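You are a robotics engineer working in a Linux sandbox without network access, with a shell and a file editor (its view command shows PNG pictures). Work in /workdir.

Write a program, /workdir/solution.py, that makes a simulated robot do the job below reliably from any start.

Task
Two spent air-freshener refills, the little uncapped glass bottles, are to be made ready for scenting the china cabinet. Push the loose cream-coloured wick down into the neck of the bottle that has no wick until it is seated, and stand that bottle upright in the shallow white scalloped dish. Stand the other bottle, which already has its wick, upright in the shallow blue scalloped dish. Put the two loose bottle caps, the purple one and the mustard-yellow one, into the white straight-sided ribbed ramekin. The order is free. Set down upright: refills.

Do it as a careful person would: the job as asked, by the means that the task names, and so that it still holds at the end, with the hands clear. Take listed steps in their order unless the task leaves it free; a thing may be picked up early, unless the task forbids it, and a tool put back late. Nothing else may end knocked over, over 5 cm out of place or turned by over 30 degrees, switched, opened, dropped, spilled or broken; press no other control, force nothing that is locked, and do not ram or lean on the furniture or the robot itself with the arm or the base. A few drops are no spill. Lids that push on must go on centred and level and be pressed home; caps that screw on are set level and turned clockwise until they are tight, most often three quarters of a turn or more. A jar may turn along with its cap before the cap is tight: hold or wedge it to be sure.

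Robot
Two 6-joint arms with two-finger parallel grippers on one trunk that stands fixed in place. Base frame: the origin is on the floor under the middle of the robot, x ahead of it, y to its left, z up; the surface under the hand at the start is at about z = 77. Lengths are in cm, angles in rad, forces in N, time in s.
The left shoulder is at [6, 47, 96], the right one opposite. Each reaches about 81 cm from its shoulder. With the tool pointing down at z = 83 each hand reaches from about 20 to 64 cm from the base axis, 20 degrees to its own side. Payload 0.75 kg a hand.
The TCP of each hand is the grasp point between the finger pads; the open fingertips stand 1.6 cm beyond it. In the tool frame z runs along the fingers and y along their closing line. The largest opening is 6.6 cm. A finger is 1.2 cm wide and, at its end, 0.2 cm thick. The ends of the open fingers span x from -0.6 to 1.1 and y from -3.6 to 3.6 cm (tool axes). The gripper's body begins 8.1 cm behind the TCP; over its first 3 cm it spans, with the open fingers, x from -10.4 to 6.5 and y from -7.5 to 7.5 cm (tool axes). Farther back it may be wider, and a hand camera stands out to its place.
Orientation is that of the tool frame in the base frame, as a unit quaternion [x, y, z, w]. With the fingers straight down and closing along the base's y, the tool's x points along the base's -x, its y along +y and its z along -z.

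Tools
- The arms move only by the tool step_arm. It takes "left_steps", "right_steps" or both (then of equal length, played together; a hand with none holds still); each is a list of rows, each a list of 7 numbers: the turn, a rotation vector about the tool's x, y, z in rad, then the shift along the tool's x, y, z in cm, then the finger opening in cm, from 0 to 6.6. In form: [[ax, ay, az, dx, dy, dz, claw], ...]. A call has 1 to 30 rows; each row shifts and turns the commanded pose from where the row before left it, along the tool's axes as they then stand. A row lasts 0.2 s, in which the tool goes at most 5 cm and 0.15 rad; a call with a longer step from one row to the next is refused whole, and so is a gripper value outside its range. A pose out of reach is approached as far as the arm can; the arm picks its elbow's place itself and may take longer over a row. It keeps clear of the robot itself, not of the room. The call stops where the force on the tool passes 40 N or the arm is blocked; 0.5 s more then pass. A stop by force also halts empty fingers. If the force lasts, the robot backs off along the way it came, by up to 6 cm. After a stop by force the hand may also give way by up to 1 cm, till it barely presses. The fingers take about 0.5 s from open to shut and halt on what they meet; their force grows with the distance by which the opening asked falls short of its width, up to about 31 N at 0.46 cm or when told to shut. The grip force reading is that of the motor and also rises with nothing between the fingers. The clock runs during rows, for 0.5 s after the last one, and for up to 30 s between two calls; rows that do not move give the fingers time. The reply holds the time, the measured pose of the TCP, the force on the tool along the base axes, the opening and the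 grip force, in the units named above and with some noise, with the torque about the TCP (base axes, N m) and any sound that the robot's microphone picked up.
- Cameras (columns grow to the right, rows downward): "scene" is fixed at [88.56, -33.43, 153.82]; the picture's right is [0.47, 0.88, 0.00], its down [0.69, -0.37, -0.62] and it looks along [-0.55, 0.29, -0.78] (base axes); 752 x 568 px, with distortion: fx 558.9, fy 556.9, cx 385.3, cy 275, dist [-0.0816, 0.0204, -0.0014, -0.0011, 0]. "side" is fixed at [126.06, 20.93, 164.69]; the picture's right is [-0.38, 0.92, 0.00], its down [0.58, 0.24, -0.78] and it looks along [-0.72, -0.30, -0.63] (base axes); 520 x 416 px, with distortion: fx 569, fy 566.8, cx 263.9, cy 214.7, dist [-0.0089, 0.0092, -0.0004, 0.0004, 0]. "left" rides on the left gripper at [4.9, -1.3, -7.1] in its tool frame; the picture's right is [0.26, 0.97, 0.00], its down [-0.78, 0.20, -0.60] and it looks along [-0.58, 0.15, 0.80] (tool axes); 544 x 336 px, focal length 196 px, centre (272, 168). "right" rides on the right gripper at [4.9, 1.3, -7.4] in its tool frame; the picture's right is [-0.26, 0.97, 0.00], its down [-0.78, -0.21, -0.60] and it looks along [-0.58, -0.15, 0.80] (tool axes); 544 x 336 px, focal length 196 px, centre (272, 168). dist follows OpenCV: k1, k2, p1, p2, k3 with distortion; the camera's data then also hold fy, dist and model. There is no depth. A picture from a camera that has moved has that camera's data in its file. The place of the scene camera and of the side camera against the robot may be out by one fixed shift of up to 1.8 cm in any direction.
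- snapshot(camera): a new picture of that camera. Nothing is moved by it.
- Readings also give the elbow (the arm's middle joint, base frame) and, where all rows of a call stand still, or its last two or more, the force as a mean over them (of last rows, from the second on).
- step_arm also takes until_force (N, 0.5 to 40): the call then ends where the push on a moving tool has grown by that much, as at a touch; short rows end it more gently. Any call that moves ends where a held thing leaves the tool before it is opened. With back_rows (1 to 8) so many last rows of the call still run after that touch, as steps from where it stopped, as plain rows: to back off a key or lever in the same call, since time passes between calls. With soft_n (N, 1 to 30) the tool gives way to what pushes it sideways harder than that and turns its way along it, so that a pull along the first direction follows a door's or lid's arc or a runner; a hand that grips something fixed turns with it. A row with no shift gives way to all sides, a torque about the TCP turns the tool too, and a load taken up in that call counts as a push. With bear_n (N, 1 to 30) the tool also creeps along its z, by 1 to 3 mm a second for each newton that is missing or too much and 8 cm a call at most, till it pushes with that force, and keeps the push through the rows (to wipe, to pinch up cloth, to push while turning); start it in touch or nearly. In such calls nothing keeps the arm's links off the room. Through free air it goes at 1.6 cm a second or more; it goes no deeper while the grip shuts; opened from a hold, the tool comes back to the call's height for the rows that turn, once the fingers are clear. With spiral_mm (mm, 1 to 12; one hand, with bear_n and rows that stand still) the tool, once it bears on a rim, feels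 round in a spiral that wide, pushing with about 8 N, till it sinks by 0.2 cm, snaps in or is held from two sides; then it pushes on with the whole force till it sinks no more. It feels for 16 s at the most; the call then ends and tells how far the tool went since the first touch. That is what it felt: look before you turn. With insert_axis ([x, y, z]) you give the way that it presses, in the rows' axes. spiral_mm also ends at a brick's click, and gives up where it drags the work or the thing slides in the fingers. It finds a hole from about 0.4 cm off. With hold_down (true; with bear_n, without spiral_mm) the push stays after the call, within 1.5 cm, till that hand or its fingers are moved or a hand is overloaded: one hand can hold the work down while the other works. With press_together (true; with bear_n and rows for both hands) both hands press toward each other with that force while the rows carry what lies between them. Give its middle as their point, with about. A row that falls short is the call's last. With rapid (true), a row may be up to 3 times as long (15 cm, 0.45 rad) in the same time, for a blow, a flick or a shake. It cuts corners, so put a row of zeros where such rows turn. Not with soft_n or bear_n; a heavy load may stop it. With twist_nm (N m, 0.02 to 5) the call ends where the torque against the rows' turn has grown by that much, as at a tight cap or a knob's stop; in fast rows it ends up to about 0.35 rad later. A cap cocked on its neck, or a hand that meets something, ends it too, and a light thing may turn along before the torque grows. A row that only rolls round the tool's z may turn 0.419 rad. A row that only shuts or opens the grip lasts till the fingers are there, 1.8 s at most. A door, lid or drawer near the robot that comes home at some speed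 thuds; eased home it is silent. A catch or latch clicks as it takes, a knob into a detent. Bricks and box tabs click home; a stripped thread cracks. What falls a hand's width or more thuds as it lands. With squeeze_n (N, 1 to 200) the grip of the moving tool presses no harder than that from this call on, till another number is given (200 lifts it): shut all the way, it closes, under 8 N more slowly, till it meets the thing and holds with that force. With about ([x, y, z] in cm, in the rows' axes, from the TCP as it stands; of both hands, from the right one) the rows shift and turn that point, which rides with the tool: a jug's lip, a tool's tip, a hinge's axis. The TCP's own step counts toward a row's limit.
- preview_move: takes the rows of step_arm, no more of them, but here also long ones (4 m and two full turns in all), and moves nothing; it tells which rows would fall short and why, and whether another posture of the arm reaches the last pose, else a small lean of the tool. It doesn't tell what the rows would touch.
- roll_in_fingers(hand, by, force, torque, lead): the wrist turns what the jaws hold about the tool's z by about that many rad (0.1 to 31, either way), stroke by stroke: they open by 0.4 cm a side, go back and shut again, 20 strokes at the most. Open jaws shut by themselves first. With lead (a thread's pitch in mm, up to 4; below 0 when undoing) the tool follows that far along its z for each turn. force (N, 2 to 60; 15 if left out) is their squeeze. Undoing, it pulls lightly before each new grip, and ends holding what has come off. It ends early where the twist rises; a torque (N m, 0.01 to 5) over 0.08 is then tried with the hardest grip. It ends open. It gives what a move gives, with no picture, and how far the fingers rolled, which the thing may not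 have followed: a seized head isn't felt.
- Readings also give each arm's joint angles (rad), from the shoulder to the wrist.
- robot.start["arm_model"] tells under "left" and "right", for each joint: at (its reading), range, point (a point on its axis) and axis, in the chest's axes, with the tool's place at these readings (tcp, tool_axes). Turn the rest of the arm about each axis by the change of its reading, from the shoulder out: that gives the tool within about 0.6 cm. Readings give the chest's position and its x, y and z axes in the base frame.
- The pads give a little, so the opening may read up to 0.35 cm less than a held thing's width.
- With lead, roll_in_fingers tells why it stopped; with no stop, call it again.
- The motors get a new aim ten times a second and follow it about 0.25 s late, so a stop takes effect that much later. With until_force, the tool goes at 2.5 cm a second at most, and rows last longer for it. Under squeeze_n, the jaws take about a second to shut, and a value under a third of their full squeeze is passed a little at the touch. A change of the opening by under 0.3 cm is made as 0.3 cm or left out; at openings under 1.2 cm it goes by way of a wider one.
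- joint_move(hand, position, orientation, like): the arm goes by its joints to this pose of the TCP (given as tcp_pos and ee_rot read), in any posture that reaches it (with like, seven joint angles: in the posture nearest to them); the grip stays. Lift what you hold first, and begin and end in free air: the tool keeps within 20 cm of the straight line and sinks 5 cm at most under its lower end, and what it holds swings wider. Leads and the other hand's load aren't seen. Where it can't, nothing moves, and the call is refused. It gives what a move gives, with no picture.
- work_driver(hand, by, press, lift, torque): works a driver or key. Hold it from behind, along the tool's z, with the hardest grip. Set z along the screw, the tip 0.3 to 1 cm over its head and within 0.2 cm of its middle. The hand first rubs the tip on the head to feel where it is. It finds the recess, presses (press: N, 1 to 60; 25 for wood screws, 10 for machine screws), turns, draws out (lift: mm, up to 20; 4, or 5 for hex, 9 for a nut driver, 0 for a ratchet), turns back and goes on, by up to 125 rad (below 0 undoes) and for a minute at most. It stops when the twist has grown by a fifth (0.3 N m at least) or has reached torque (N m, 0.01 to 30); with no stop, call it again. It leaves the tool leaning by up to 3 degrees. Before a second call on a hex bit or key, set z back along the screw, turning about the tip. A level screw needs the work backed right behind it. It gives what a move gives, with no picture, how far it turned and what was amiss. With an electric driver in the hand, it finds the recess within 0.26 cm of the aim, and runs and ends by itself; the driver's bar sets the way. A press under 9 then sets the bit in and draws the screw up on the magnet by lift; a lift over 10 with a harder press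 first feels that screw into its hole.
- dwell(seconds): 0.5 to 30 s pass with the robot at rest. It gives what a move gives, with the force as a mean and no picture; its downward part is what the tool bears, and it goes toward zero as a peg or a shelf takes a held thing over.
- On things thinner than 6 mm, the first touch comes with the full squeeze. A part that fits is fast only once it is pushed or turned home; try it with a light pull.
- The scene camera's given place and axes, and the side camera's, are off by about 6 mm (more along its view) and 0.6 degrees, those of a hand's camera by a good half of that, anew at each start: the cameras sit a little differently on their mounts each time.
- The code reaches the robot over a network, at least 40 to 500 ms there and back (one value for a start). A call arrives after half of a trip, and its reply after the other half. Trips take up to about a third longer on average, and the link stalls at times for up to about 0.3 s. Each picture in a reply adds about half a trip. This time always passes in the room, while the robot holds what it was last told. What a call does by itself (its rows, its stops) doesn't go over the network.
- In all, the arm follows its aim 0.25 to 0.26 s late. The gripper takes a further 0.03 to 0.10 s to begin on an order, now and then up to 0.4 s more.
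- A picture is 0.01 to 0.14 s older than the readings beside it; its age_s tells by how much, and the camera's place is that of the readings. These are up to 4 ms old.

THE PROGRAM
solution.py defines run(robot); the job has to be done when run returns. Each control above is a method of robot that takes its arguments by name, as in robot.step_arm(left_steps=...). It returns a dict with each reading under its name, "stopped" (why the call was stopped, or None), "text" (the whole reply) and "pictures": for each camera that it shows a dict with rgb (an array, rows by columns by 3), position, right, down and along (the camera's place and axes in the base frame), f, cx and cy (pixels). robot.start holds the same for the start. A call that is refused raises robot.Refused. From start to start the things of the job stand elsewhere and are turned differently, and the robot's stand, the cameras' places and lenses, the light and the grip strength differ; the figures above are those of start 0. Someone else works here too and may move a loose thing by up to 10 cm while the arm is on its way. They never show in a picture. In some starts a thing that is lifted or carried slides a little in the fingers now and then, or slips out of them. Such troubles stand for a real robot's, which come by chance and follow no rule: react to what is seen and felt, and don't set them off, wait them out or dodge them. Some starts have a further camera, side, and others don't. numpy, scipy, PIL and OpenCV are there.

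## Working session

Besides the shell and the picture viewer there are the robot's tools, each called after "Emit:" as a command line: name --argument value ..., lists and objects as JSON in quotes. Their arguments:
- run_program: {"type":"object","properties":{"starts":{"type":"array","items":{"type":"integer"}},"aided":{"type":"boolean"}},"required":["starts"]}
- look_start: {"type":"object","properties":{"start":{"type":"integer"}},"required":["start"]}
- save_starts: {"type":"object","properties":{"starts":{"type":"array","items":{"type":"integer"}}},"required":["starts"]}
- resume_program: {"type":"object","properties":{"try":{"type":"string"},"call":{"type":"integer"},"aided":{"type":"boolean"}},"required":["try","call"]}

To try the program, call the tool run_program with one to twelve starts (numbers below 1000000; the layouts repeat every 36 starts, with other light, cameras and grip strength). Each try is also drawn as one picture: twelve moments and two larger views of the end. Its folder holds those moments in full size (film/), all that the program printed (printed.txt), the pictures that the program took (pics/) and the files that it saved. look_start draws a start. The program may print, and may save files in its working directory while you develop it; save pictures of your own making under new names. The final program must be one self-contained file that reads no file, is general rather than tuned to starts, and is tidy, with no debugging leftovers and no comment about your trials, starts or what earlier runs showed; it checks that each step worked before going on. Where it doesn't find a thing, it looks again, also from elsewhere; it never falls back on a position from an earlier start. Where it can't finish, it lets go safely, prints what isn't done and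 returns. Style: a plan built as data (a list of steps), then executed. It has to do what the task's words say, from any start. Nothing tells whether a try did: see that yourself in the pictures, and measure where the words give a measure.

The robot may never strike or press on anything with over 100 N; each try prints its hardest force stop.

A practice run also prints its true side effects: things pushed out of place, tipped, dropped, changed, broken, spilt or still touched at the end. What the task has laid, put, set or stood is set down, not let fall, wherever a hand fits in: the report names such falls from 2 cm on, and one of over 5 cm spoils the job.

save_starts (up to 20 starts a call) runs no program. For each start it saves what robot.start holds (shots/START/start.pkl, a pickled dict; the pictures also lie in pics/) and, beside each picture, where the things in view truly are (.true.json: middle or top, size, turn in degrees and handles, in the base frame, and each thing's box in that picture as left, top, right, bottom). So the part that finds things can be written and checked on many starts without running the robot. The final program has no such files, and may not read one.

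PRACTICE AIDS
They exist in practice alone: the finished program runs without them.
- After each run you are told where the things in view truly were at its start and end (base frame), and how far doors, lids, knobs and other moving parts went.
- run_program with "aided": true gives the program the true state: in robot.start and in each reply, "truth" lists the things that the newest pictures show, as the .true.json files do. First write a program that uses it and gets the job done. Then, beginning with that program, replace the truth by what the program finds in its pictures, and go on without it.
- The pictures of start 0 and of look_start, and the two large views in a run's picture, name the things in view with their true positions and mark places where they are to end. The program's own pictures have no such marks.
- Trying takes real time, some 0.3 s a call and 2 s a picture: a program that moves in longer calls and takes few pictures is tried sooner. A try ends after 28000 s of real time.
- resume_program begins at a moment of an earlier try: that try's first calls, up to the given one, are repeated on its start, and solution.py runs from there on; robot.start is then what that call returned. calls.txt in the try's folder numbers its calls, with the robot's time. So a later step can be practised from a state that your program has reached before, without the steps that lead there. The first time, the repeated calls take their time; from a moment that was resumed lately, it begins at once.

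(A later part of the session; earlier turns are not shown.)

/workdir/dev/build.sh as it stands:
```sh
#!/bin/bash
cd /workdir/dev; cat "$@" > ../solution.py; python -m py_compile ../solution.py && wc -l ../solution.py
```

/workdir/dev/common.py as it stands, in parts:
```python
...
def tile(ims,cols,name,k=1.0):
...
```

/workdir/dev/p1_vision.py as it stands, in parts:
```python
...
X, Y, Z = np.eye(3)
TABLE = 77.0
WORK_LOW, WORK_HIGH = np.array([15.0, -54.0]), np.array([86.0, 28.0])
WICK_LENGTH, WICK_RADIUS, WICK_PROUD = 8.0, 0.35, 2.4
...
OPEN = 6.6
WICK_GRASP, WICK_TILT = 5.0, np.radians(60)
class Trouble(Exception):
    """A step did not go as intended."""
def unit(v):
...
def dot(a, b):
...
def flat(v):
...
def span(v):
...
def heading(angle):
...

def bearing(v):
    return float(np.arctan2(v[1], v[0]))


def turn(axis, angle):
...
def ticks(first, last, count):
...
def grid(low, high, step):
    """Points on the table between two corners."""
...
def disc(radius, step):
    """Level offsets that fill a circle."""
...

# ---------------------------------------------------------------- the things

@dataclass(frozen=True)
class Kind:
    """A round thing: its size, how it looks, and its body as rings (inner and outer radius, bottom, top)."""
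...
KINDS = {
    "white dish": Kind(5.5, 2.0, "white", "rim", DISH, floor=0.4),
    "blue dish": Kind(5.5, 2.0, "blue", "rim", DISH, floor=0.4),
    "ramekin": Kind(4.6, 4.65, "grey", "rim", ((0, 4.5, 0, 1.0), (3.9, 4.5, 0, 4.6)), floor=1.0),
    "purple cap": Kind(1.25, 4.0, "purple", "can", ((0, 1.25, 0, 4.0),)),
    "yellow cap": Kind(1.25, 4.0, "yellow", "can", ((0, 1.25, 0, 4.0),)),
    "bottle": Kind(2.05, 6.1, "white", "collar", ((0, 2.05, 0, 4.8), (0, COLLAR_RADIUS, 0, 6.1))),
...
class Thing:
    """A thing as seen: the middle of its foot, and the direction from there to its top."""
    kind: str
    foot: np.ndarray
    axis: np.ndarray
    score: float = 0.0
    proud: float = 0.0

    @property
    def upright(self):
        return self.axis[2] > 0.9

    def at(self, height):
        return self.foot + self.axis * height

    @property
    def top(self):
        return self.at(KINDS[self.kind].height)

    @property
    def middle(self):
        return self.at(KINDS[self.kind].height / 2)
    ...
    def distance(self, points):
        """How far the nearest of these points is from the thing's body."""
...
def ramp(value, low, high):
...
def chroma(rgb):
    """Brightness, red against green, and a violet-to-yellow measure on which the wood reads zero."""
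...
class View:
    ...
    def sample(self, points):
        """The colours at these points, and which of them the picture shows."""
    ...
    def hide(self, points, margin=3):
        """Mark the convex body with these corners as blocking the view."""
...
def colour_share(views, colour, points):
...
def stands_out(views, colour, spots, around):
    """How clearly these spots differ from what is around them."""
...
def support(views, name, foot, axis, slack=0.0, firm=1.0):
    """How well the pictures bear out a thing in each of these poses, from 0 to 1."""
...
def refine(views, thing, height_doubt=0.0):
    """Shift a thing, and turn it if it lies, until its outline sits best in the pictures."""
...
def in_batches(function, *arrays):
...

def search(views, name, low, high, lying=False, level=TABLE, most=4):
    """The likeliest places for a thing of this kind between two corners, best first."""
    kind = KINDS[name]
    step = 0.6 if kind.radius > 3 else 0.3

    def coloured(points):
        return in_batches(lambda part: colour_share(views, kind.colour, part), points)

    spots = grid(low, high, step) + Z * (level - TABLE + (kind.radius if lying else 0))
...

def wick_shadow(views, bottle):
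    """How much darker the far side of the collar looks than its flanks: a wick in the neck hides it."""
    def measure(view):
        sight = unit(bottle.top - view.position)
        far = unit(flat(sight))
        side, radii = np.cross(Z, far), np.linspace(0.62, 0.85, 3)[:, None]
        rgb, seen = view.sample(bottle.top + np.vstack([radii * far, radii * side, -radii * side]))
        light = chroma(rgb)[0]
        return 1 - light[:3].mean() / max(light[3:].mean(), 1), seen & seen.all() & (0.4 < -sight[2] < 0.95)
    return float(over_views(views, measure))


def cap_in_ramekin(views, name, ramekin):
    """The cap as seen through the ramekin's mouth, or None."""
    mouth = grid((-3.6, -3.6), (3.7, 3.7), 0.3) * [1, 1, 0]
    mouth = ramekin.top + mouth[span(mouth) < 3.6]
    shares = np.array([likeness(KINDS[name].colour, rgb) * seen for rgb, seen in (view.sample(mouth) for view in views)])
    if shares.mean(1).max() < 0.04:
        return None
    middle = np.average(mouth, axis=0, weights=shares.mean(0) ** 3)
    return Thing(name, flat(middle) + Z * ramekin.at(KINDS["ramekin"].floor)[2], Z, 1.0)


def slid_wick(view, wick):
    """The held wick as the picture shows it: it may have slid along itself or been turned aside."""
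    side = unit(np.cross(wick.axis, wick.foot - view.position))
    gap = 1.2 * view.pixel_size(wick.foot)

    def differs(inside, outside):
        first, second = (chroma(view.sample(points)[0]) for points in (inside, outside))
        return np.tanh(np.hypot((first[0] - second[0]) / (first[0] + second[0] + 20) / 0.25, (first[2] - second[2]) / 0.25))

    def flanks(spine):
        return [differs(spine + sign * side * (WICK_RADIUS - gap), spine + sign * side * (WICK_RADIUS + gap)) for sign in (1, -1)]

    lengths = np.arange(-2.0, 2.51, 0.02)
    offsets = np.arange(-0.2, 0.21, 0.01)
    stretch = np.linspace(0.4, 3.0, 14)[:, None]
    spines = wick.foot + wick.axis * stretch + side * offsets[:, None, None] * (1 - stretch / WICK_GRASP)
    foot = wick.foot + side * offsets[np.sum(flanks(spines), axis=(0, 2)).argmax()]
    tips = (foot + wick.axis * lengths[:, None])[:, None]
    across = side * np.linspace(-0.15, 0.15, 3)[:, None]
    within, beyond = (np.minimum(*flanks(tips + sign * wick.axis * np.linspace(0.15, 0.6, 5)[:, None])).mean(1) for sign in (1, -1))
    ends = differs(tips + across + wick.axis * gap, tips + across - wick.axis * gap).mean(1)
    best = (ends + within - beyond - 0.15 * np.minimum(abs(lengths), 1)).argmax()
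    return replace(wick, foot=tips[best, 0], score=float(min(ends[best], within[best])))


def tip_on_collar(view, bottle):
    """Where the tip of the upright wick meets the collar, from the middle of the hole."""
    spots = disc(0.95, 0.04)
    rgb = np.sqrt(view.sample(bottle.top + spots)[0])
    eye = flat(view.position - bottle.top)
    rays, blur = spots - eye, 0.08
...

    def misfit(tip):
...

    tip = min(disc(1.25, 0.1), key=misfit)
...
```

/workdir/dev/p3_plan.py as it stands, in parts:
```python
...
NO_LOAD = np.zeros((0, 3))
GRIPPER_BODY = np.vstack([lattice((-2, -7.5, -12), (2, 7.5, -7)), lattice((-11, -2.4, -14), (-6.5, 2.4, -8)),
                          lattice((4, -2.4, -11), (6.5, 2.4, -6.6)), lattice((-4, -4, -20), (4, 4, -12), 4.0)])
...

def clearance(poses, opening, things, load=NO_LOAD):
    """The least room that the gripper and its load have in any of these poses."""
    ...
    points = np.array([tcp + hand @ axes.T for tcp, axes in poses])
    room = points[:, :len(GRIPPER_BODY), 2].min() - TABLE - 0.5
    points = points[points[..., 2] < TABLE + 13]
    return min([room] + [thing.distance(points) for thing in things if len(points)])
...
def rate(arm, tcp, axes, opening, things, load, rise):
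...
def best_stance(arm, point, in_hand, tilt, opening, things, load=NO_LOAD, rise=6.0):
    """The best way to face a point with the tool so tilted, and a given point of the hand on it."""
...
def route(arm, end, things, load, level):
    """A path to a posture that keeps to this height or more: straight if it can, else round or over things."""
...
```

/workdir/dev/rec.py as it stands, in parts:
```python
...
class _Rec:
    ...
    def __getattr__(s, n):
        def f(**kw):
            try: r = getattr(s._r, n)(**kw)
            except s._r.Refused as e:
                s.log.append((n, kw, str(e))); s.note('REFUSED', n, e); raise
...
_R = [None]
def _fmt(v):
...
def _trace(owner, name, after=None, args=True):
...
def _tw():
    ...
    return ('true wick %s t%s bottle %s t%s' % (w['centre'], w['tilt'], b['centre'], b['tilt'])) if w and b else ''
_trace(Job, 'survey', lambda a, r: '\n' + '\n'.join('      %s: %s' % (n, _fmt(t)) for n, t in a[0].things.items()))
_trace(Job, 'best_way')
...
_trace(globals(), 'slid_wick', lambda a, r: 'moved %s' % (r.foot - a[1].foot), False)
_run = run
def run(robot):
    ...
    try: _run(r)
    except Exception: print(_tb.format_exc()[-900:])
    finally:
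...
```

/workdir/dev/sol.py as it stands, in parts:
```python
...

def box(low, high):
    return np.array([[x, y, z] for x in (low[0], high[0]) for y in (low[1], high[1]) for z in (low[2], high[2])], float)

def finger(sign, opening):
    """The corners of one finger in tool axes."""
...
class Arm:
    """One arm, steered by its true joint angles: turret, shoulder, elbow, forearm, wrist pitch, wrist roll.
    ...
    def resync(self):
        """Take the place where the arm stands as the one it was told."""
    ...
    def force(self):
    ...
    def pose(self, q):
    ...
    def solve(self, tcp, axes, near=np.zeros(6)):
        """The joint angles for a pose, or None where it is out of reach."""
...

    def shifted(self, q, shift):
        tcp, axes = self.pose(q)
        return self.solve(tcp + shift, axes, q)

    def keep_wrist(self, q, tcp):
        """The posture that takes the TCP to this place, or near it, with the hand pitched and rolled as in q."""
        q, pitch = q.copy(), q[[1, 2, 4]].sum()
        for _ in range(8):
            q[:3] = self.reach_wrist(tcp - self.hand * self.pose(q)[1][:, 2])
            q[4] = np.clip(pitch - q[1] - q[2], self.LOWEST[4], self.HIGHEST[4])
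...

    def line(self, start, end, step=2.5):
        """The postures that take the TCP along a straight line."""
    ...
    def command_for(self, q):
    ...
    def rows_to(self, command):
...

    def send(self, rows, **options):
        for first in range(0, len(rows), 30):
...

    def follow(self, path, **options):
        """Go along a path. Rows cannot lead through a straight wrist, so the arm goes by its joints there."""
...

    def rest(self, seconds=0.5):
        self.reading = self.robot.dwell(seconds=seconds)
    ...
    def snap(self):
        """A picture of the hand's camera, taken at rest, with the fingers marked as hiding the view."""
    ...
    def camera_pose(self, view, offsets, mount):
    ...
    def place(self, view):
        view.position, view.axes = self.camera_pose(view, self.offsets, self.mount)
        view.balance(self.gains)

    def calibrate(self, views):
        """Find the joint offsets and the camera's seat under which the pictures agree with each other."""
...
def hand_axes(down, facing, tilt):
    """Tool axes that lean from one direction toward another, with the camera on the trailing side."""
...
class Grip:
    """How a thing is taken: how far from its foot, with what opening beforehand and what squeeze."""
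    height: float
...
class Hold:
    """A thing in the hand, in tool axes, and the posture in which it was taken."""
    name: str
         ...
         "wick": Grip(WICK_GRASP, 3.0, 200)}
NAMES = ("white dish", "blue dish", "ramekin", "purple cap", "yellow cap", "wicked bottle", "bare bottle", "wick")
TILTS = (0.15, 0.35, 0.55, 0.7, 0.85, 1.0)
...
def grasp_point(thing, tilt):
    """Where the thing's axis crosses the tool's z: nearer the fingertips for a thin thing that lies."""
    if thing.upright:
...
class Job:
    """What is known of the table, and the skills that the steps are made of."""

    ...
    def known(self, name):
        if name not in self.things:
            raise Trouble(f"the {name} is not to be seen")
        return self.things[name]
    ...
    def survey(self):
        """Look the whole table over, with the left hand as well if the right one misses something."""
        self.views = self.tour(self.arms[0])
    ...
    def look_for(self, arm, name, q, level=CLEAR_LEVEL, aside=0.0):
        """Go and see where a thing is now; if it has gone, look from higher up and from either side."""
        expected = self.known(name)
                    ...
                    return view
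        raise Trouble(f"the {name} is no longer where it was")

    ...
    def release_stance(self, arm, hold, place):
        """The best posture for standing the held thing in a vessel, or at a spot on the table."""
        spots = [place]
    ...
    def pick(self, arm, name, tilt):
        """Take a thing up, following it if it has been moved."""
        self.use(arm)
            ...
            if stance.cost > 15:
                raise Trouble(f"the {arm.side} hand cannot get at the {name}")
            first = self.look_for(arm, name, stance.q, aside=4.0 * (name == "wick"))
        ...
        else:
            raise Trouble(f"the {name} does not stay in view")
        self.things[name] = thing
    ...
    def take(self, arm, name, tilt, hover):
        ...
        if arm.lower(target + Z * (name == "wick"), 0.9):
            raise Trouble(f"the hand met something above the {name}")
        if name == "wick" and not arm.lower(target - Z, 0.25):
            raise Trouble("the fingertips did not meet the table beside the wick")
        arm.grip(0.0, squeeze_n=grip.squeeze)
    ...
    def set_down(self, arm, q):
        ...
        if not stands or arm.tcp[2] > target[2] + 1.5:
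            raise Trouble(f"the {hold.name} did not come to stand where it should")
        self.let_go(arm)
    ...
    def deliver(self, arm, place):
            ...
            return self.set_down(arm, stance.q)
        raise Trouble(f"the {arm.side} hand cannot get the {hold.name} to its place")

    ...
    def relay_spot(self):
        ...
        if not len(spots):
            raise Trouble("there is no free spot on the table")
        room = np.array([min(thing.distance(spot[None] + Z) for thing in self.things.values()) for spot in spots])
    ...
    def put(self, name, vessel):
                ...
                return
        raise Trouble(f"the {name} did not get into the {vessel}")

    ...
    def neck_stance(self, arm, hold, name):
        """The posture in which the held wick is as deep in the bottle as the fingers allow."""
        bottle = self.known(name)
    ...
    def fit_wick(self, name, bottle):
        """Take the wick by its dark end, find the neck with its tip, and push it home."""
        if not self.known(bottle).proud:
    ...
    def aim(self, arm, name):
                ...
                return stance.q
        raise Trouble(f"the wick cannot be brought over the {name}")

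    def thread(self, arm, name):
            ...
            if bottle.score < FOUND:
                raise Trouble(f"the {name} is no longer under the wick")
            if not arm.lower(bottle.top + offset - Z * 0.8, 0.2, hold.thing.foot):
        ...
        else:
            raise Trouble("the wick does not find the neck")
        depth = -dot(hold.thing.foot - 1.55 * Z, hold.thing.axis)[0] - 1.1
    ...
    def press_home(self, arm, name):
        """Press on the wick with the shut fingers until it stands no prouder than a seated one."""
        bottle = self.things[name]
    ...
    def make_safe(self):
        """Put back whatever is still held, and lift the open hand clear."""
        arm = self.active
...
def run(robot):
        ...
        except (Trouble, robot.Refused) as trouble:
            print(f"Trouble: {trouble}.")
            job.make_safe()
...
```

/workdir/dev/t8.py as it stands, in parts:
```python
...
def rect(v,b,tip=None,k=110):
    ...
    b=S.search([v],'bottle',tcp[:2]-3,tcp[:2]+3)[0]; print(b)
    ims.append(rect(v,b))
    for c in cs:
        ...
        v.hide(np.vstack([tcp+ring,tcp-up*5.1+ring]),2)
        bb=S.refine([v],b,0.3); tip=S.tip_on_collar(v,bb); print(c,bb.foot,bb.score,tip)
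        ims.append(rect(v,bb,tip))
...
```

View /workdir/view/c.png

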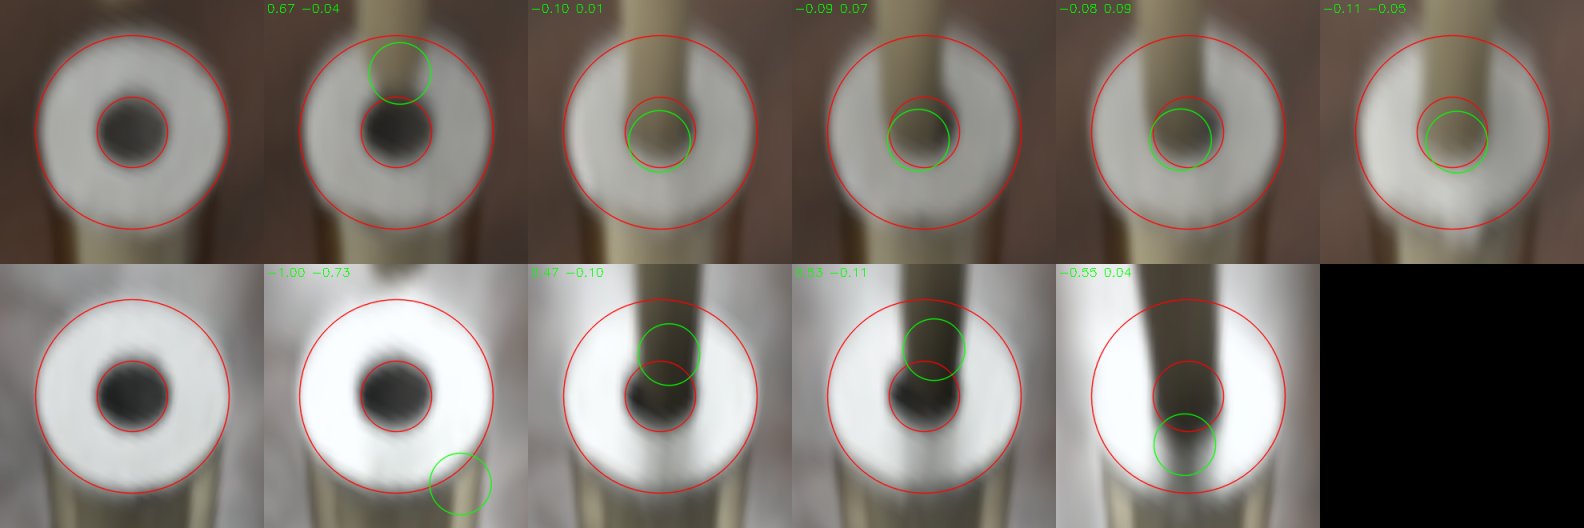

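```bash
cd /workdir/dev; python - <<'E'
s=open('p1_vision.py').read()
a=s.index('def tip_on_collar(')
s=s[:a]+'''def tip_on_collar(view, bottle, bare):
    """Where the tip of the upright wick meets the collar, from the middle of the hole.

    The picture is matched with that of the bare collar, overlaid with the wick and its faint mirror image.
    """
    rgb = view.sample(bottle.top + COLLAR_SPOTS)[0]
    eye = flat(view.position - bottle.top)
    rays = unit(COLLAR_SPOTS - eye)

    def misfit(tip):
        beyond, aside = dot(COLLAR_SPOTS - tip, rays), np.cross(rays, tip - eye)[:, 2:]
        stripe = ramp(abs(aside), WICK_RADIUS + 0.06, WICK_RADIUS - 0.1)
        wick = stripe * ramp(beyond + np.sqrt(np.maximum((WICK_RADIUS - 0.02) ** 2 - aside ** 2, 0)), -0.15, 0.15)
        parts = [(1 - wick) * bare, (stripe - wick) * bare, wick * aside * np.ones(3)] + [wick * tint for tint in np.eye(3)]
        parts = np.reshape(parts, (len(parts), -1)).T
        shares = np.linalg.lstsq(parts.T @ parts + np.diag([0, 0.3 * np.sum(parts[:, 1] ** 2), 0, 0, 0, 0]), parts.T @ rgb.ravel(), rcond=None)[0]
        return np.sum((parts @ shares - rgb.ravel()) ** 2)

    tip = min(disc(1.25, 0.1), key=misfit)
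    return min(tip + disc(0.12, 0.015), key=misfit)
'''
s=s.replace('''# ---------------------------------------------------------------- the things
''','''# ---------------------------------------------------------------- the things

COLLAR_SPOTS = disc(0.95, 0.04)
''',1)
open('p1_vision.py','w').write(s)
t=open('t8.py').read()
t=t.replace("ims.append(rect(v,b))","b=S.refine([v],b,0.3);ims.append(rect(v,b));bare=v.sample(b.top+S.COLLAR_SPOTS)[0]").replace("S.tip_on_collar(v,bb)","S.tip_on_collar(v,bb,bare)")
open('t8.py','w').write(t)
E
cat p1_vision.py p2_arm.py p3_plan.py p4_job.py > sol.py; python t8.py
```

```text
Thing(kind='bottle', foot=array([ 32.48, -38.35,  76.76]), axis=array([0., 0., 1.]), score=0.9757646984524198, proud=0.0)
86 [ 32.52 -38.35  76.77] 0.8549314145688658 [ 0.58 -0.38  0.  ]
88 [ 32.41 -38.3   76.83] 0.8665008544921876 [-0.    0.05  0.  ]
90 [ 32.45 -38.35  76.79] 0.9485731124877926 [0.11 0.1  0.  ]
92 [ 32.61 -38.44  76.74] 0.9442476762665639 [0.18 0.08 0.  ]
94 [ 32.6  -38.38  76.8 ] 0.8616177594220197 [-0.09  0.02  0.  ]
Thing(kind='bottle', foot=array([ 50.48, -38.55,  76.3 ]), axis=array([0., 0., 1.]), score=0.9367069668240018, proud=0.0)
90 [ 50.54 -38.54  76.33] 0.8444502486122977 [0.59 0.51 0.  ]
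93 [ 50.65 -38.49  76.4 ] 0.7317288999204283 [0.3  0.05 0.  ]
95 [ 50.68 -38.51  76.43] 0.7393826520001447 [0.42 0.12 0.  ]
97 [ 50.38 -38.61  76.53] 0.6787497942094447 [-0.3 -0.1  0. ]
```

View /workdir/view/c.png

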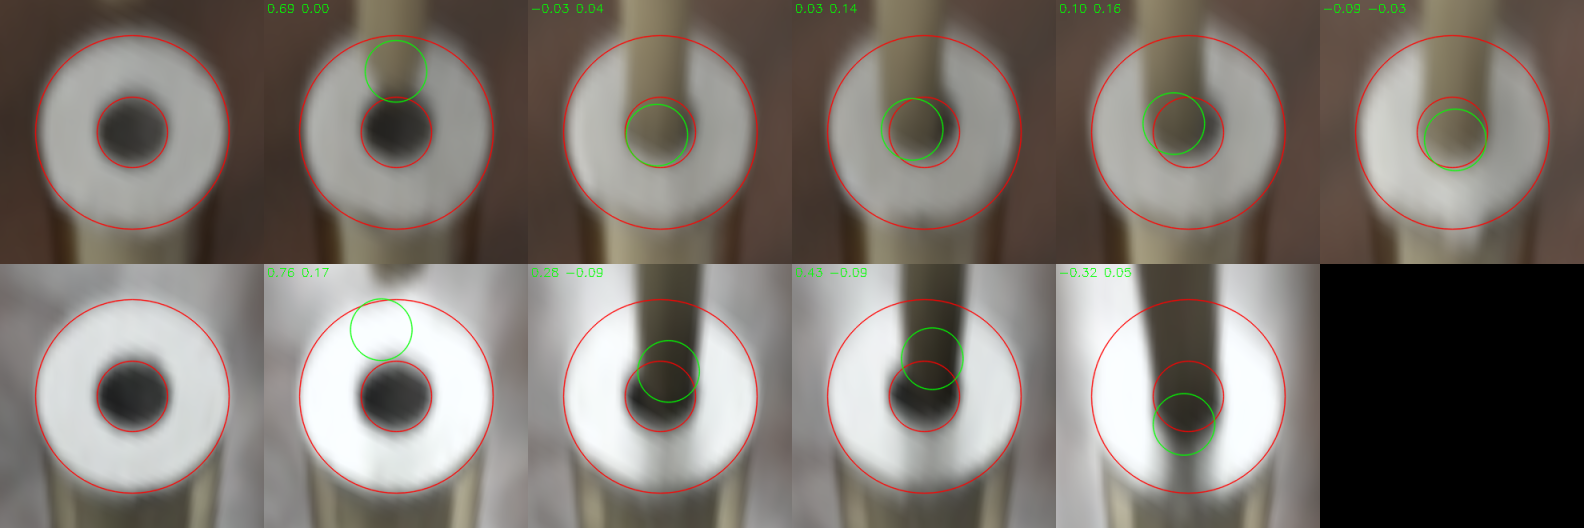

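```bash
cd /workdir/dev; python - <<'E'
s=open('p1_vision.py').read()
# search
a=s.index('def search('); b=s.index('def wick_shadow(')
s=s[:a]+'''def search(views, name, low, high, level, lying=False, most=4):
    """The likeliest places for a thing of this kind between two corners and on this level, best first."""
    kind = KINDS[name]
    step = 0.6 if kind.radius > 3 else 0.3

    def coloured(points):
        return in_batches(lambda part: colour_share(views, kind.colour, part), points)

    spots = grid(low, high, step) + Z * (level - TABLE + (kind.radius if lying else 0))
    probes = (Z[None] * 0 if lying else Z[None] * kind.height / 2 if kind.outline == "can"
              else Z * kind.height + circle(3) * (0.65 * kind.radius if kind.outline == "rim" else 0.75))
    spots = spots[coloured(spots[:, None] + probes) > 0.3]
    if lying:
        axes, anchor = (circle(36), 0.35) if kind.outline == "rod" else (circle(24)[:12], 0.5)
        around = circle(6) * (kind.radius + 0.6)
        spots = spots[in_batches(lambda part: stands_out(views, kind.colour, part, around), spots) > 0.3]
        spots, axes = np.repeat(spots, len(axes), 0), np.tile(axes, (len(spots), 1))
        feet = spots - axes * kind.height * anchor
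        keep = coloured(feet[:, None] + axes[:, None] * kind.height * ticks(0.1, 0.6, 2)) > 0.45
        feet, axes = feet[keep], axes[keep]
    else:
        feet, axes = spots, np.tile(Z, (len(spots), 1))
    scores = in_batches(lambda foot, axis: support(views, name, foot, axis, step), feet, axes)
    middles, found = feet + axes * kind.height / 2, []
    while len(found) < most and len(scores) and scores.max() > 0.25:
        best = scores.argmax()
        found.append(refine(views, Thing(name, feet[best], axes[best]), 0.4 * (len(views) > 3)))
        scores[span(middles - middles[best]) < max(kind.radius * 1.5, kind.height / 2 if lying else 0)] = 0
    return best_first(thing for thing in found if abs(thing.level - level) < 0.95)


def best_first(things):
    return sorted(things, key=lambda thing: -thing.score)


'''+s[b:]
a=s.index('def cap_in_ramekin('); b=s.index('def tip_on_collar(')
s=s[:a]+'''def cap_in_ramekin(views, name, ramekin):
    """The cap as seen through the ramekin's mouth, or None."""
    mouth = ramekin.top + disc(3.6, 0.3)
    if colour_share(views, KINDS[name].colour, mouth) < 0.04:
        return None
    low, high, floor = ramekin.foot[:2] - 3, ramekin.foot[:2] + 3, ramekin.at(KINDS["ramekin"].floor)
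    found = best_first(cap for lying in (False, True) for cap in search(views, name, low, high, floor[2], lying, most=1)
                       if span(cap.middle - floor) < 3.3)
    if found:
        return found[0]
    shares = colour_share(views, KINDS[name].colour, mouth[:, None])
    return Thing(name, flat(np.average(mouth, axis=0, weights=shares ** 3)) + Z * floor[2], Z)


def wick_slide(views, wick):
    """How far the held wick, given in tool axes, has slid toward its top by the evidence of these pictures."""
    tcp, axes = views[0].hand
    sight = wick.foot - axes.T @ (views[0].position - tcp)
    side, gap = unit(np.cross(wick.axis, sight)), 1.5 * np.linalg.norm(sight) / views[0].focal

    def differs(inside, outside):
        total = 0.0
        for view in views:
            first, second = (chroma(view.sample(view.hand[0] + points @ view.hand[1].T)[0]) for points in (inside, outside))
            total += np.tanh(np.hypot((first[0] - second[0]) / (first[0] + second[0] + 20), first[2] - second[2]) / 0.25)
        return total / len(views)

    def flanks(spine):
        return [differs(spine + out * (WICK_RADIUS - gap), spine + out * (WICK_RADIUS + gap)) for out in (side, -side)]

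    slides, offsets, stretch = np.arange(-2.6, 2.6, 0.02), np.arange(-0.3, 0.31, 0.01), ticks(0.4, 3.0, 14)
    spines = wick.foot + wick.axis * stretch + side * offsets[:, None, None] * (1 - stretch / WICK_GRASP)
    foot = wick.foot + side * offsets[np.sum(flanks(spines), axis=(0, 2)).argmax()] - wick.axis * 0.15
    tips = (foot + wick.axis * slides[:, None])[:, None]
    within, beyond = (np.minimum(*flanks(tips + way * ticks(0.2, 0.7, 5))).mean(1) for way in (wick.axis, -wick.axis))
    across = tips + side * ticks(-0.15, 0.15, 3)
    ends = differs(across + wick.axis * gap, across - wick.axis * gap).mean(1)
    return slides[(ends + within - beyond - 0.15 * np.minimum(abs(slides), 1)).argmax()]


'''+s[b:]
a=s.index('    tip = min(disc(1.25, 0.1), key=misfit)')
s=s[:a]+'''    tip = min(disc(1.25, 0.1), key=misfit)
    tip = min(tip + disc(0.12, 0.015), key=misfit)
    behind = -1.35 * unit(eye)
    return tip if misfit(tip) < 0.7 * misfit(behind) else behind
'''
s=s.replace('''    def at(self, height):''','''    @property
    def level(self):
        """The height of what it rests on."""
        return self.foot[2] - (0 if self.upright else KINDS[self.kind].radius)

    def at(self, height):''')
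s=s.replace('''def bearing(v):''','''def circle(count):
    return heading(np.arange(count) * 2 * np.pi / count)


def bearing(v):''')
open('p1_vision.py','w').write(s)

s=open('p2_arm.py').read()
a=s.index('def box('); b=s.index('def finger(')
s=s[:a]+s[b:]
s=s.replace('''    def shifted(self, q, shift):
        tcp, axes = self.pose(q)
        return self.solve(tcp + shift, axes, q)
''','''    def shifted(self, q, shift):
        """The posture that has the hand so far from where it is in q, or as near to that as it can."""
        tcp, axes = self.pose(q)
        exact = self.solve(tcp + shift, axes, q)
        return self.keep_wrist(q, tcp + shift) if exact is None or abs(exact[3] - q[3]) > 0.8 else exact

    def at_height(self, q, height):
        return self.shifted(q, Z * (height - self.pose(q)[0][2]))
''')
a=s.index('    def send('); b=s.index('    def follow(')
s=s[:a]+'''    def order(self, control, **arguments):
        try:
            self.reading = control(**arguments)
            fault = self.reading["stopped"] or "out of reach" in self.reading["text"] and "out of reach"
        except self.robot.Refused as refusal:
            fault = refusal
        if fault:
            self.resync()
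            raise Trouble(f"the {self.side} arm was stopped: {fault}")

    def send(self, rows, **options):
        for first in range(0, len(rows), 30):
            self.order(self.robot.step_arm, **{f"{self.side}_steps": rows[first:first + 30]}, **options)

    def hop(self, command):
        tcp, axes = self.pose(command)
        self.order(self.robot.joint_move, hand=self.side, position=tcp.tolist(),
                   orientation=Rotation.from_matrix(axes).as_quat().tolist(),
                   like=np.insert(command * self.signs, 2, 0).tolist())
        self.command = command

'''+s[b:]
a=s.index('    def follow('); b=s.index('    def rest(')
s=s[:a]+'''    def follow(self, path):
        """Go along a path. Rows cannot lead through a straight wrist, so the arm goes by its joints there."""
        commands = [self.command_for(q) for q in path]
        rows, previous = [], self.command
        for index, command in enumerate(commands):
            if min(abs(command[4]), abs(previous[4])) > self.STRAIGHT_WRIST and command[4] * previous[4] > 0 \\
                    and abs(previous[4] - self.command[4]) < 1e-9:
                rows += self.rows_to(command)
            elif index == len(commands) - 1 or abs(command[4]) > self.STRAIGHT_WRIST \\
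                    or self.gap(command, self.command) > 5:
                self.send(rows)
                rows = []
                self.hop(command)
            previous = command
        self.send(rows)

    def go(self, q, step=2.5):
        self.follow(self.line(self.goal, q, step))

    def rise(self, height, step=0.5):
        self.go(self.shifted(self.goal, Z * height), step)

    def creep(self, q, pace=0.15):
        """Go to a posture close by, slowly enough not to overshoot."""
        command = self.command_for(q)
        stages = np.linspace(self.command, command, int(self.gap(command, self.command) / pace) + 2)[1:]
        self.send([row for stage in stages for row in self.rows_to(stage)])

    def lower(self, end, step, give=0.3):
        """Go down to a posture step by step. Tells whether something held the hand up on the way."""
        self.rising = np.where(abs(end - self.goal) > 2e-3, end > self.goal, self.rising)
        shortfalls = []
        for q in np.linspace(self.goal, end, int(self.gap(self.goal, end) / step) + 2)[1:]:
            self.creep(q, 0.12 + 0.1 * step)
            shortfalls.append(max(self.tcp[2] - self.pose(q)[0][2], -0.15))
            if shortfalls[-1] > min(0.6, *shortfalls[-5:]) + give:
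                return True
        return False

'''+s[b:]
s=s.replace('''    def line(self, start, end, step=2.5):''','''    def gap(self, first, second):
        return np.linalg.norm(self.pose(first)[0] - self.pose(second)[0])

    def line(self, start, end, step=2.5):''')
s=s.replace('''        view.position, view.axes = self.camera_pose(view, self.offsets, self.mount)
''','''        view.position, view.axes = self.camera_pose(view, self.offsets, self.mount)
        view.hand = self.pose(view.joints + self.offsets)
''')
open('p2_arm.py','w').write(s)

s=open('p3_plan.py').read()
s=s.replace('''def clearance(poses, opening, things, load=NO_LOAD):''','''def room_from_robot(points):
    """How far these points keep from the robot's own plate and from the feet of its arms."""
    plate = np.maximum(points[..., 0] - 17.5, points[..., 2] - 83)
    feet = np.maximum(span(abs(points) - [6, 47, 0]) - 14, points[..., 2] - 90)
    return min(plate.min(), feet.min())


def clearance(poses, opening, things, load=NO_LOAD):''')
s=s.replace('''    room = points[:, :len(GRIPPER_BODY), 2].min() - TABLE - 0.5
''','''    room = min(points[:, :len(GRIPPER_BODY), 2].min() - TABLE - 0.5, room_from_robot(points))
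''')
open('p3_plan.py','w').write(s)
E
cat > p4_job.py <<'E'


# ---------------------------------------------------------------- the job

@dataclass(frozen=True)
class Grip:
    """How a thing is taken: how far from its foot, with what opening beforehand and what squeeze."""
    height: float
    opening: float
    squeeze: float


@dataclass
class Hold:
    """A thing in the hand, in tool axes, and the posture in which it was taken."""
    name: str
    thing: Thing
    tilt: float
    taken_at: np.ndarray = None

    def placed(self, tcp, axes):
        return replace(self.thing, foot=tcp + axes @ self.thing.foot, axis=axes @ self.thing.axis)

    def slide(self, length):
        self.thing = replace(self.thing, foot=self.thing.at(length))

    @property
    def hang(self):
        """How far the foot is below the TCP when the thing is upright."""
        return float(-self.thing.foot @ self.thing.axis)

    @property
    def load(self):
        kind, axis = KINDS[self.thing.kind], self.thing.axis
        ring = kind.radius * circle(12) @ np.array([Y, np.cross(axis, Y), axis])
        return np.vstack([self.thing.at(height) + ring for height in np.linspace(0, 0.7 * kind.height, 3)])


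@dataclass(order=True)
class Way:
    """A way to carry a thing to a vessel or to a spot on the table with one hand."""
    cost: float = np.inf
    arm: Arm = field(default=None, compare=False)
    tilt: float = field(default=None, compare=False)
    place: object = field(default=None, compare=False)


GRIPS = {"bottle": Grip(3.1, OPEN, 25), "purple cap": Grip(3.4, 5.0, 14), "yellow cap": Grip(3.4, 5.0, 14),
         "wick": Grip(WICK_GRASP, 3.0, 200)}
VESSELS = ("white dish", "blue dish", "ramekin")
CAPS = ("purple cap", "yellow cap")
BOTTLES = ("wicked bottle", "bare bottle")
LEAST_SCORE = {"wick": 0.75, "yellow cap": 0.65, "purple cap": 0.55}
FOUND = 0.5
TILTS, RIGHTING_TILT = (0.15, 0.35, 0.55, 0.7, 0.85, 1.0), 0.95
IMPOSSIBLE = 15
CLEAR_LEVEL = TABLE + 12.5
BETWEEN_ARMS = np.array([36.0, -2.0, TABLE])
PRESS_POINT = np.array([1.0, 0.0, 0.4])

# Places for the right hand to look from, mirrored for the left: the TCP, and the hand's swing, tilt and roll.
VANTAGES = [(40, -32, 103, -0.6, -0.55, 0), (34, -18, 98, -0.6, -0.55, 0), (28, -4, 98, -0.6, -0.3, 0),
            (34, -4, 98, 1.2, -0.55, 0), (40, -4, 100, 1.2, 0.1, 0), (46, -4, 98, 0.6, 0.3, 0),
            (58, -18, 98, 0, 0.3, 0), (46, -18, 98, -0.6, -0.3, 0), (58, -20, 98, -0.6, 0.3, 0),
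            (36, -24, 96, -0.2, 1.2, 0.5), (36, -36, 95, 0.1, 1.25, 0), (44, -38, 97, 0.6, 0.3, 0),
            (52, -32, 98, 1.2, -0.3, 0), (46, -32, 98, 1.2, -0.55, 0)]
PARKED = (30, -47, 105, 0, 0.1, 0)


def kind_of(name):
    return "bottle" if name in BOTTLES else name


def posture(arm, x, y, z, swing, tilt, roll):
    tcp = np.array([x, y * arm.sign, z], float)
    facing = heading(bearing(tcp - arm.shoulder) + swing * arm.sign)
    return arm.solve(tcp, hand_axes(-Z, facing, tilt) @ turn(Z, roll * arm.sign))


def grasp_point(thing, tilt):
    """Where the thing's axis crosses the tool's z: nearer the fingertips for a thin thing that lies."""
    if thing.upright:
        return 0 * Z
    fingertip = 1.6 * np.sin(tilt) + 0.6 * np.cos(tilt) + (0 if thing.kind == "wick" else 0.5)
    return Z * max(0.0, (fingertip - KINDS[thing.kind].radius) / np.sin(tilt))


def foreseen_hold(name, thing, tilt):
    axis = -np.array([np.sin(tilt), 0, np.cos(tilt)])
    return Hold(name, replace(thing, foot=grasp_point(thing, tilt) - axis * GRIPS[thing.kind].height, axis=axis), tilt)


def handy_place(arm, point):
    """The place on the way from the shoulder to a point at which the arm works best."""
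    return flat(arm.shoulder) + 47 * unit(flat(point - arm.shoulder)) + Z * TABLE


class Job:
    """What is known of the table, and the skills that the steps are made of."""

    def __init__(self, robot):
        self.arms = [Arm(robot, "right"), Arm(robot, "left")]
        self.active, self.views = None, []
        self.things, self.unseen, self.seated = {}, set(), False

    def others(self, *names):
        return [thing for name, thing in self.things.items() if name not in names]

    def known(self, name):
        if name not in self.things:
            raise Trouble(f"the {name} is not to be seen")
        return self.things[name]

    def note(self, name, thing):
        self.things[name] = thing
        self.unseen.discard(name)

    def inside(self, name, vessel):
        return name in self.things and vessel in self.things and name != vessel \
            and span(self.things[name].middle - self.things[vessel].foot) < 3.4

    # ---- getting about

    def travel(self, arm, q, level=CLEAR_LEVEL):
        held = arm.held
        arm.follow(route(arm, q, self.others(held and held.name), held.load if held else NO_LOAD, level))
        self.check_hold(arm)

    def park(self, arm):
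        if arm.gap(arm.goal, posture(arm, *PARKED)) > 5:
            self.travel(arm, posture(arm, *PARKED), CLEAR_LEVEL + 7)

    def use(self, arm):
        """Give the table to one arm, which has to see it for itself."""
        if arm is not self.active:
            self.survey(arm)

    @staticmethod
    def check_hold(arm):
        if arm.held and arm.opening < 0.25:
            hold, arm.held = arm.held, None
            raise Trouble(f"the {hold.name} is not in the hand")

    # ---- looking

    def take_stock(self):
        """Look the whole table over, with the left hand as well if the right one misses something."""
        self.unseen = {*VESSELS, *CAPS, *BOTTLES, "wick"}
        for arm in self.arms:
            if self.unseen:
                self.survey(arm)

    def survey(self, arm):
        for other in self.arms:
            if other is not arm:
                self.park(other)
        self.active, self.views = arm, []
        arm.grip(OPEN)
        for vantage in VANTAGES:
            self.travel(arm, posture(arm, *vantage), CLEAR_LEVEL + 5)
            self.views.append(arm.snap())
        if not arm.calibrated:
            arm.calibrate(self.views)
        for name in VESSELS + CAPS:
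            self.find(self.views, name, WORK_LOW, WORK_HIGH, TABLE)
        self.name_bottles(self.candidates(self.views, "bottle", WORK_LOW, WORK_HIGH, TABLE))
        if "bare bottle" in self.things and self.things["bare bottle"].proud:
            self.things.pop("wick", None)
            self.unseen.discard("wick")
        else:
            self.seated = False
            self.find(self.views, "wick", WORK_LOW, WORK_HIGH, TABLE)

    def candidates(self, views, kind, low, high, level):
        """What may be a thing of this kind between two corners, best first."""
        found = search(views, kind, low, high, level, lying=kind == "wick")
        if kind == "bottle" and len(views) > 1:
            for dish in (self.things[name] for name in VESSELS[:2] if name in self.things):
                found += search(views, kind, dish.foot[:2] - 4, dish.foot[:2] + 4, dish.level + KINDS[dish.kind].floor, most=1)
        if kind in CAPS and not any(cap.score > 0.8 for cap in found):
            found += search(views, kind, low, high, level, lying=True)
        return best_first(thing for thing in found if thing.score > LEAST_SCORE.get(kind, FOUND))

    def name_bottles(self, found):
        """Tell the bottles apart by their wicks and by where they last were."""
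        def doubt(name, bottle):
            last = self.things.get(name)
            moved = min(span(bottle.foot - last.foot), 15) if last else 0
            return moved - 40 * bottle.score + 20 * (bool(bottle.proud) != bool(last.proud if last else name == BOTTLES[0]))

        found = [replace(bottle, proud=WICK_PROUD * (wick_shadow(self.views, bottle) > 0.3)) for bottle in found]
        pairs = [(name, bottle) for name in BOTTLES for bottle in found if bottle.proud or name == "bare bottle"]
        while pairs:
            name, bottle = min(pairs, key=lambda pair: doubt(*pair))
            self.note(name, bottle)
            pairs = [pair for pair in pairs if pair[0] != name and span(pair[1].foot - bottle.foot) > 3.5]

    def find(self, views, name, low, high, level, least=0.0):
        """Look for a thing between two corners and note where it is. Tells whether it was there."""
        rivals = [self.things[other] for other in (BOTTLES if name in BOTTLES else VESSELS[:VESSELS.index(name)]
                                                   if name in VESSELS else ("ramekin",))
                  if other != name and other in self.things]
        found = [thing for thing in self.candidates(views, kind_of(name), low, high, level)
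                 if thing.score > least and all(span(thing.middle - rival.middle) > 3.5 for rival in rivals)]
        if name in CAPS and "ramekin" in self.things and not (found and found[0].score > 0.8):
            cap = cap_in_ramekin(views, name, self.things["ramekin"])
            found = [cap] if cap else found
        if found:
            self.note(name, replace(found[0], proud=self.things[name].proud if name in self.things else 0.0))
        return bool(found)

    def notice(self, view, name):
        """Find a thing again in one picture, where it was or farther off. What stands in it has gone along."""
        last = self.known(name)
        contents = [other for other in CAPS + BOTTLES if name in VESSELS and self.inside(other, name)]
        if not any(self.find([view], name, last.middle[:2] - reach, last.middle[:2] + reach, last.level, least)
                   for reach, least in ((3, 0.0), (14, 0.65))):
            return False
        for other in contents:
            self.things[other] = replace(self.things[other], foot=self.things[other].foot + self.things[name].foot - last.foot)
        return True

    @staticmethod
    def lookout(arm, point, q, level, aside=0.0):
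        """A posture at this height, facing as in q, from which the camera sees a point beside the fingertips."""
        axes = arm.pose(q)[1]
        facing, full_tilt = unit(flat(np.cross(axes[:, 1], Z))), np.arccos(-axes[2, 2])
        above, height = flat(point) + Z * level + np.cross(Z, facing) * aside, level - point[2]
        tilts = (full_tilt,) if arm.held else (full_tilt, 0.6 * full_tilt, 0.0, 0.6, 0.9)
        for tilt in (0.45, 0.7) if arm.held and arm.held.name == "wick" else tilts:
            found = arm.solve(above - facing * (height * np.tan(tilt) - 2.0 / np.cos(tilt)), hand_axes(-Z, facing, tilt), q)
            if found is not None and room_from_robot(arm.pose(found)[0] + GRIPPER_BODY @ arm.pose(found)[1].T) > 1:
                return found
        return arm.keep_wrist(q, above)

    @staticmethod
    def glance(arm):
        view = arm.snap()
        if arm.held:
            view.hide(arm.tcp + arm.held.load @ arm.axes.T, margin=3)
        return view

    def look_for(self, arm, name, q, level=CLEAR_LEVEL, aside=0.0):
        """Go and see where a thing is now; if it has gone, look from higher up and from either side."""
        for rise, shift in ((0, aside), (9, 7), (9, -7)):
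            self.travel(arm, self.lookout(arm, self.known(name).middle, q, level + rise, shift), level)
            view = self.glance(arm)
            if self.notice(view, name):
                return view
        raise Trouble(f"the {name} is no longer where it was")

    def free_spot(self, wish, name):
        """A spot of bare table with room around it, as near as may be to the wished one."""
        spots = grid(np.maximum(wish[:2] - 15, (26, -45)), wish[:2] + 15, 1.0)
        spots = spots[colour_share(self.views, "wood", spots[:, None] + np.vstack([0 * Z, 3 * circle(6)])) > 0.6]
        if not len(spots):
            raise Trouble("there is no free spot on the table")
        room = np.array([min(thing.distance(spot[None] + Z) for thing in self.others(name)) for spot in spots])
        level = np.median([thing.level for thing in self.things.values()])
        return flat(spots[np.argmax(np.minimum(room, 6.5) - 0.25 * span(spots - wish))]) + Z * level

    # ---- taking and leaving

    def grasp_stance(self, arm, name, tilt):
        thing = self.things[name]
        grip, things = GRIPS[thing.kind], self.others(name)
        if thing.upright:
            return best_stance(arm, thing.at(grip.height), 0 * Z, tilt, grip.opening, things)
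        axes = hand_axes(-thing.axis, -Z, tilt)
        return rate(arm, thing.at(grip.height) - axes @ grasp_point(thing, tilt), axes, grip.opening, things, NO_LOAD, 6.0)

    def release_stance(self, arm, hold, place):
        """The best posture for standing the held thing in a vessel, or at a spot on the table."""
        spots = [place]
        if isinstance(place, str):
            spots = [self.known(place).at(KINDS[place].floor)]
            if place == "ramekin":
                spots = spots[0] + 1.45 * circle(12) @ turn(Z, bearing(spots[0] - arm.shoulder)).T
        opening = 2 * KINDS[hold.thing.kind].radius + 0.8
        return min(best_stance(arm, spot, hold.thing.foot, hold.tilt, opening, self.others(hold.name), hold.load[12:])
                   for spot in spots)

    def best_way(self, name, place):
        thing, best = self.known(name), Way()
        for arm, tilt in product(self.arms, TILTS if thing.upright else (RIGHTING_TILT,)):
            cost = 0.5 * tilt ** 2 + 0.7 * (arm is not self.active) + self.grasp_stance(arm, name, tilt).cost
            if cost < best.cost:
                cost += self.release_stance(arm, foreseen_hold(name, thing, tilt), place).cost
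                best = min(best, Way(cost, arm, tilt, place))
        return best

    def pick(self, arm, name, tilt):
        """Take a thing up, following it if it has been moved."""
        self.use(arm)
        arm.grip(GRIPS[kind_of(name)].opening)
        for _ in range(4):
            expected, stance = self.known(name), self.grasp_stance(arm, name, tilt)
            if stance.cost > IMPOSSIBLE:
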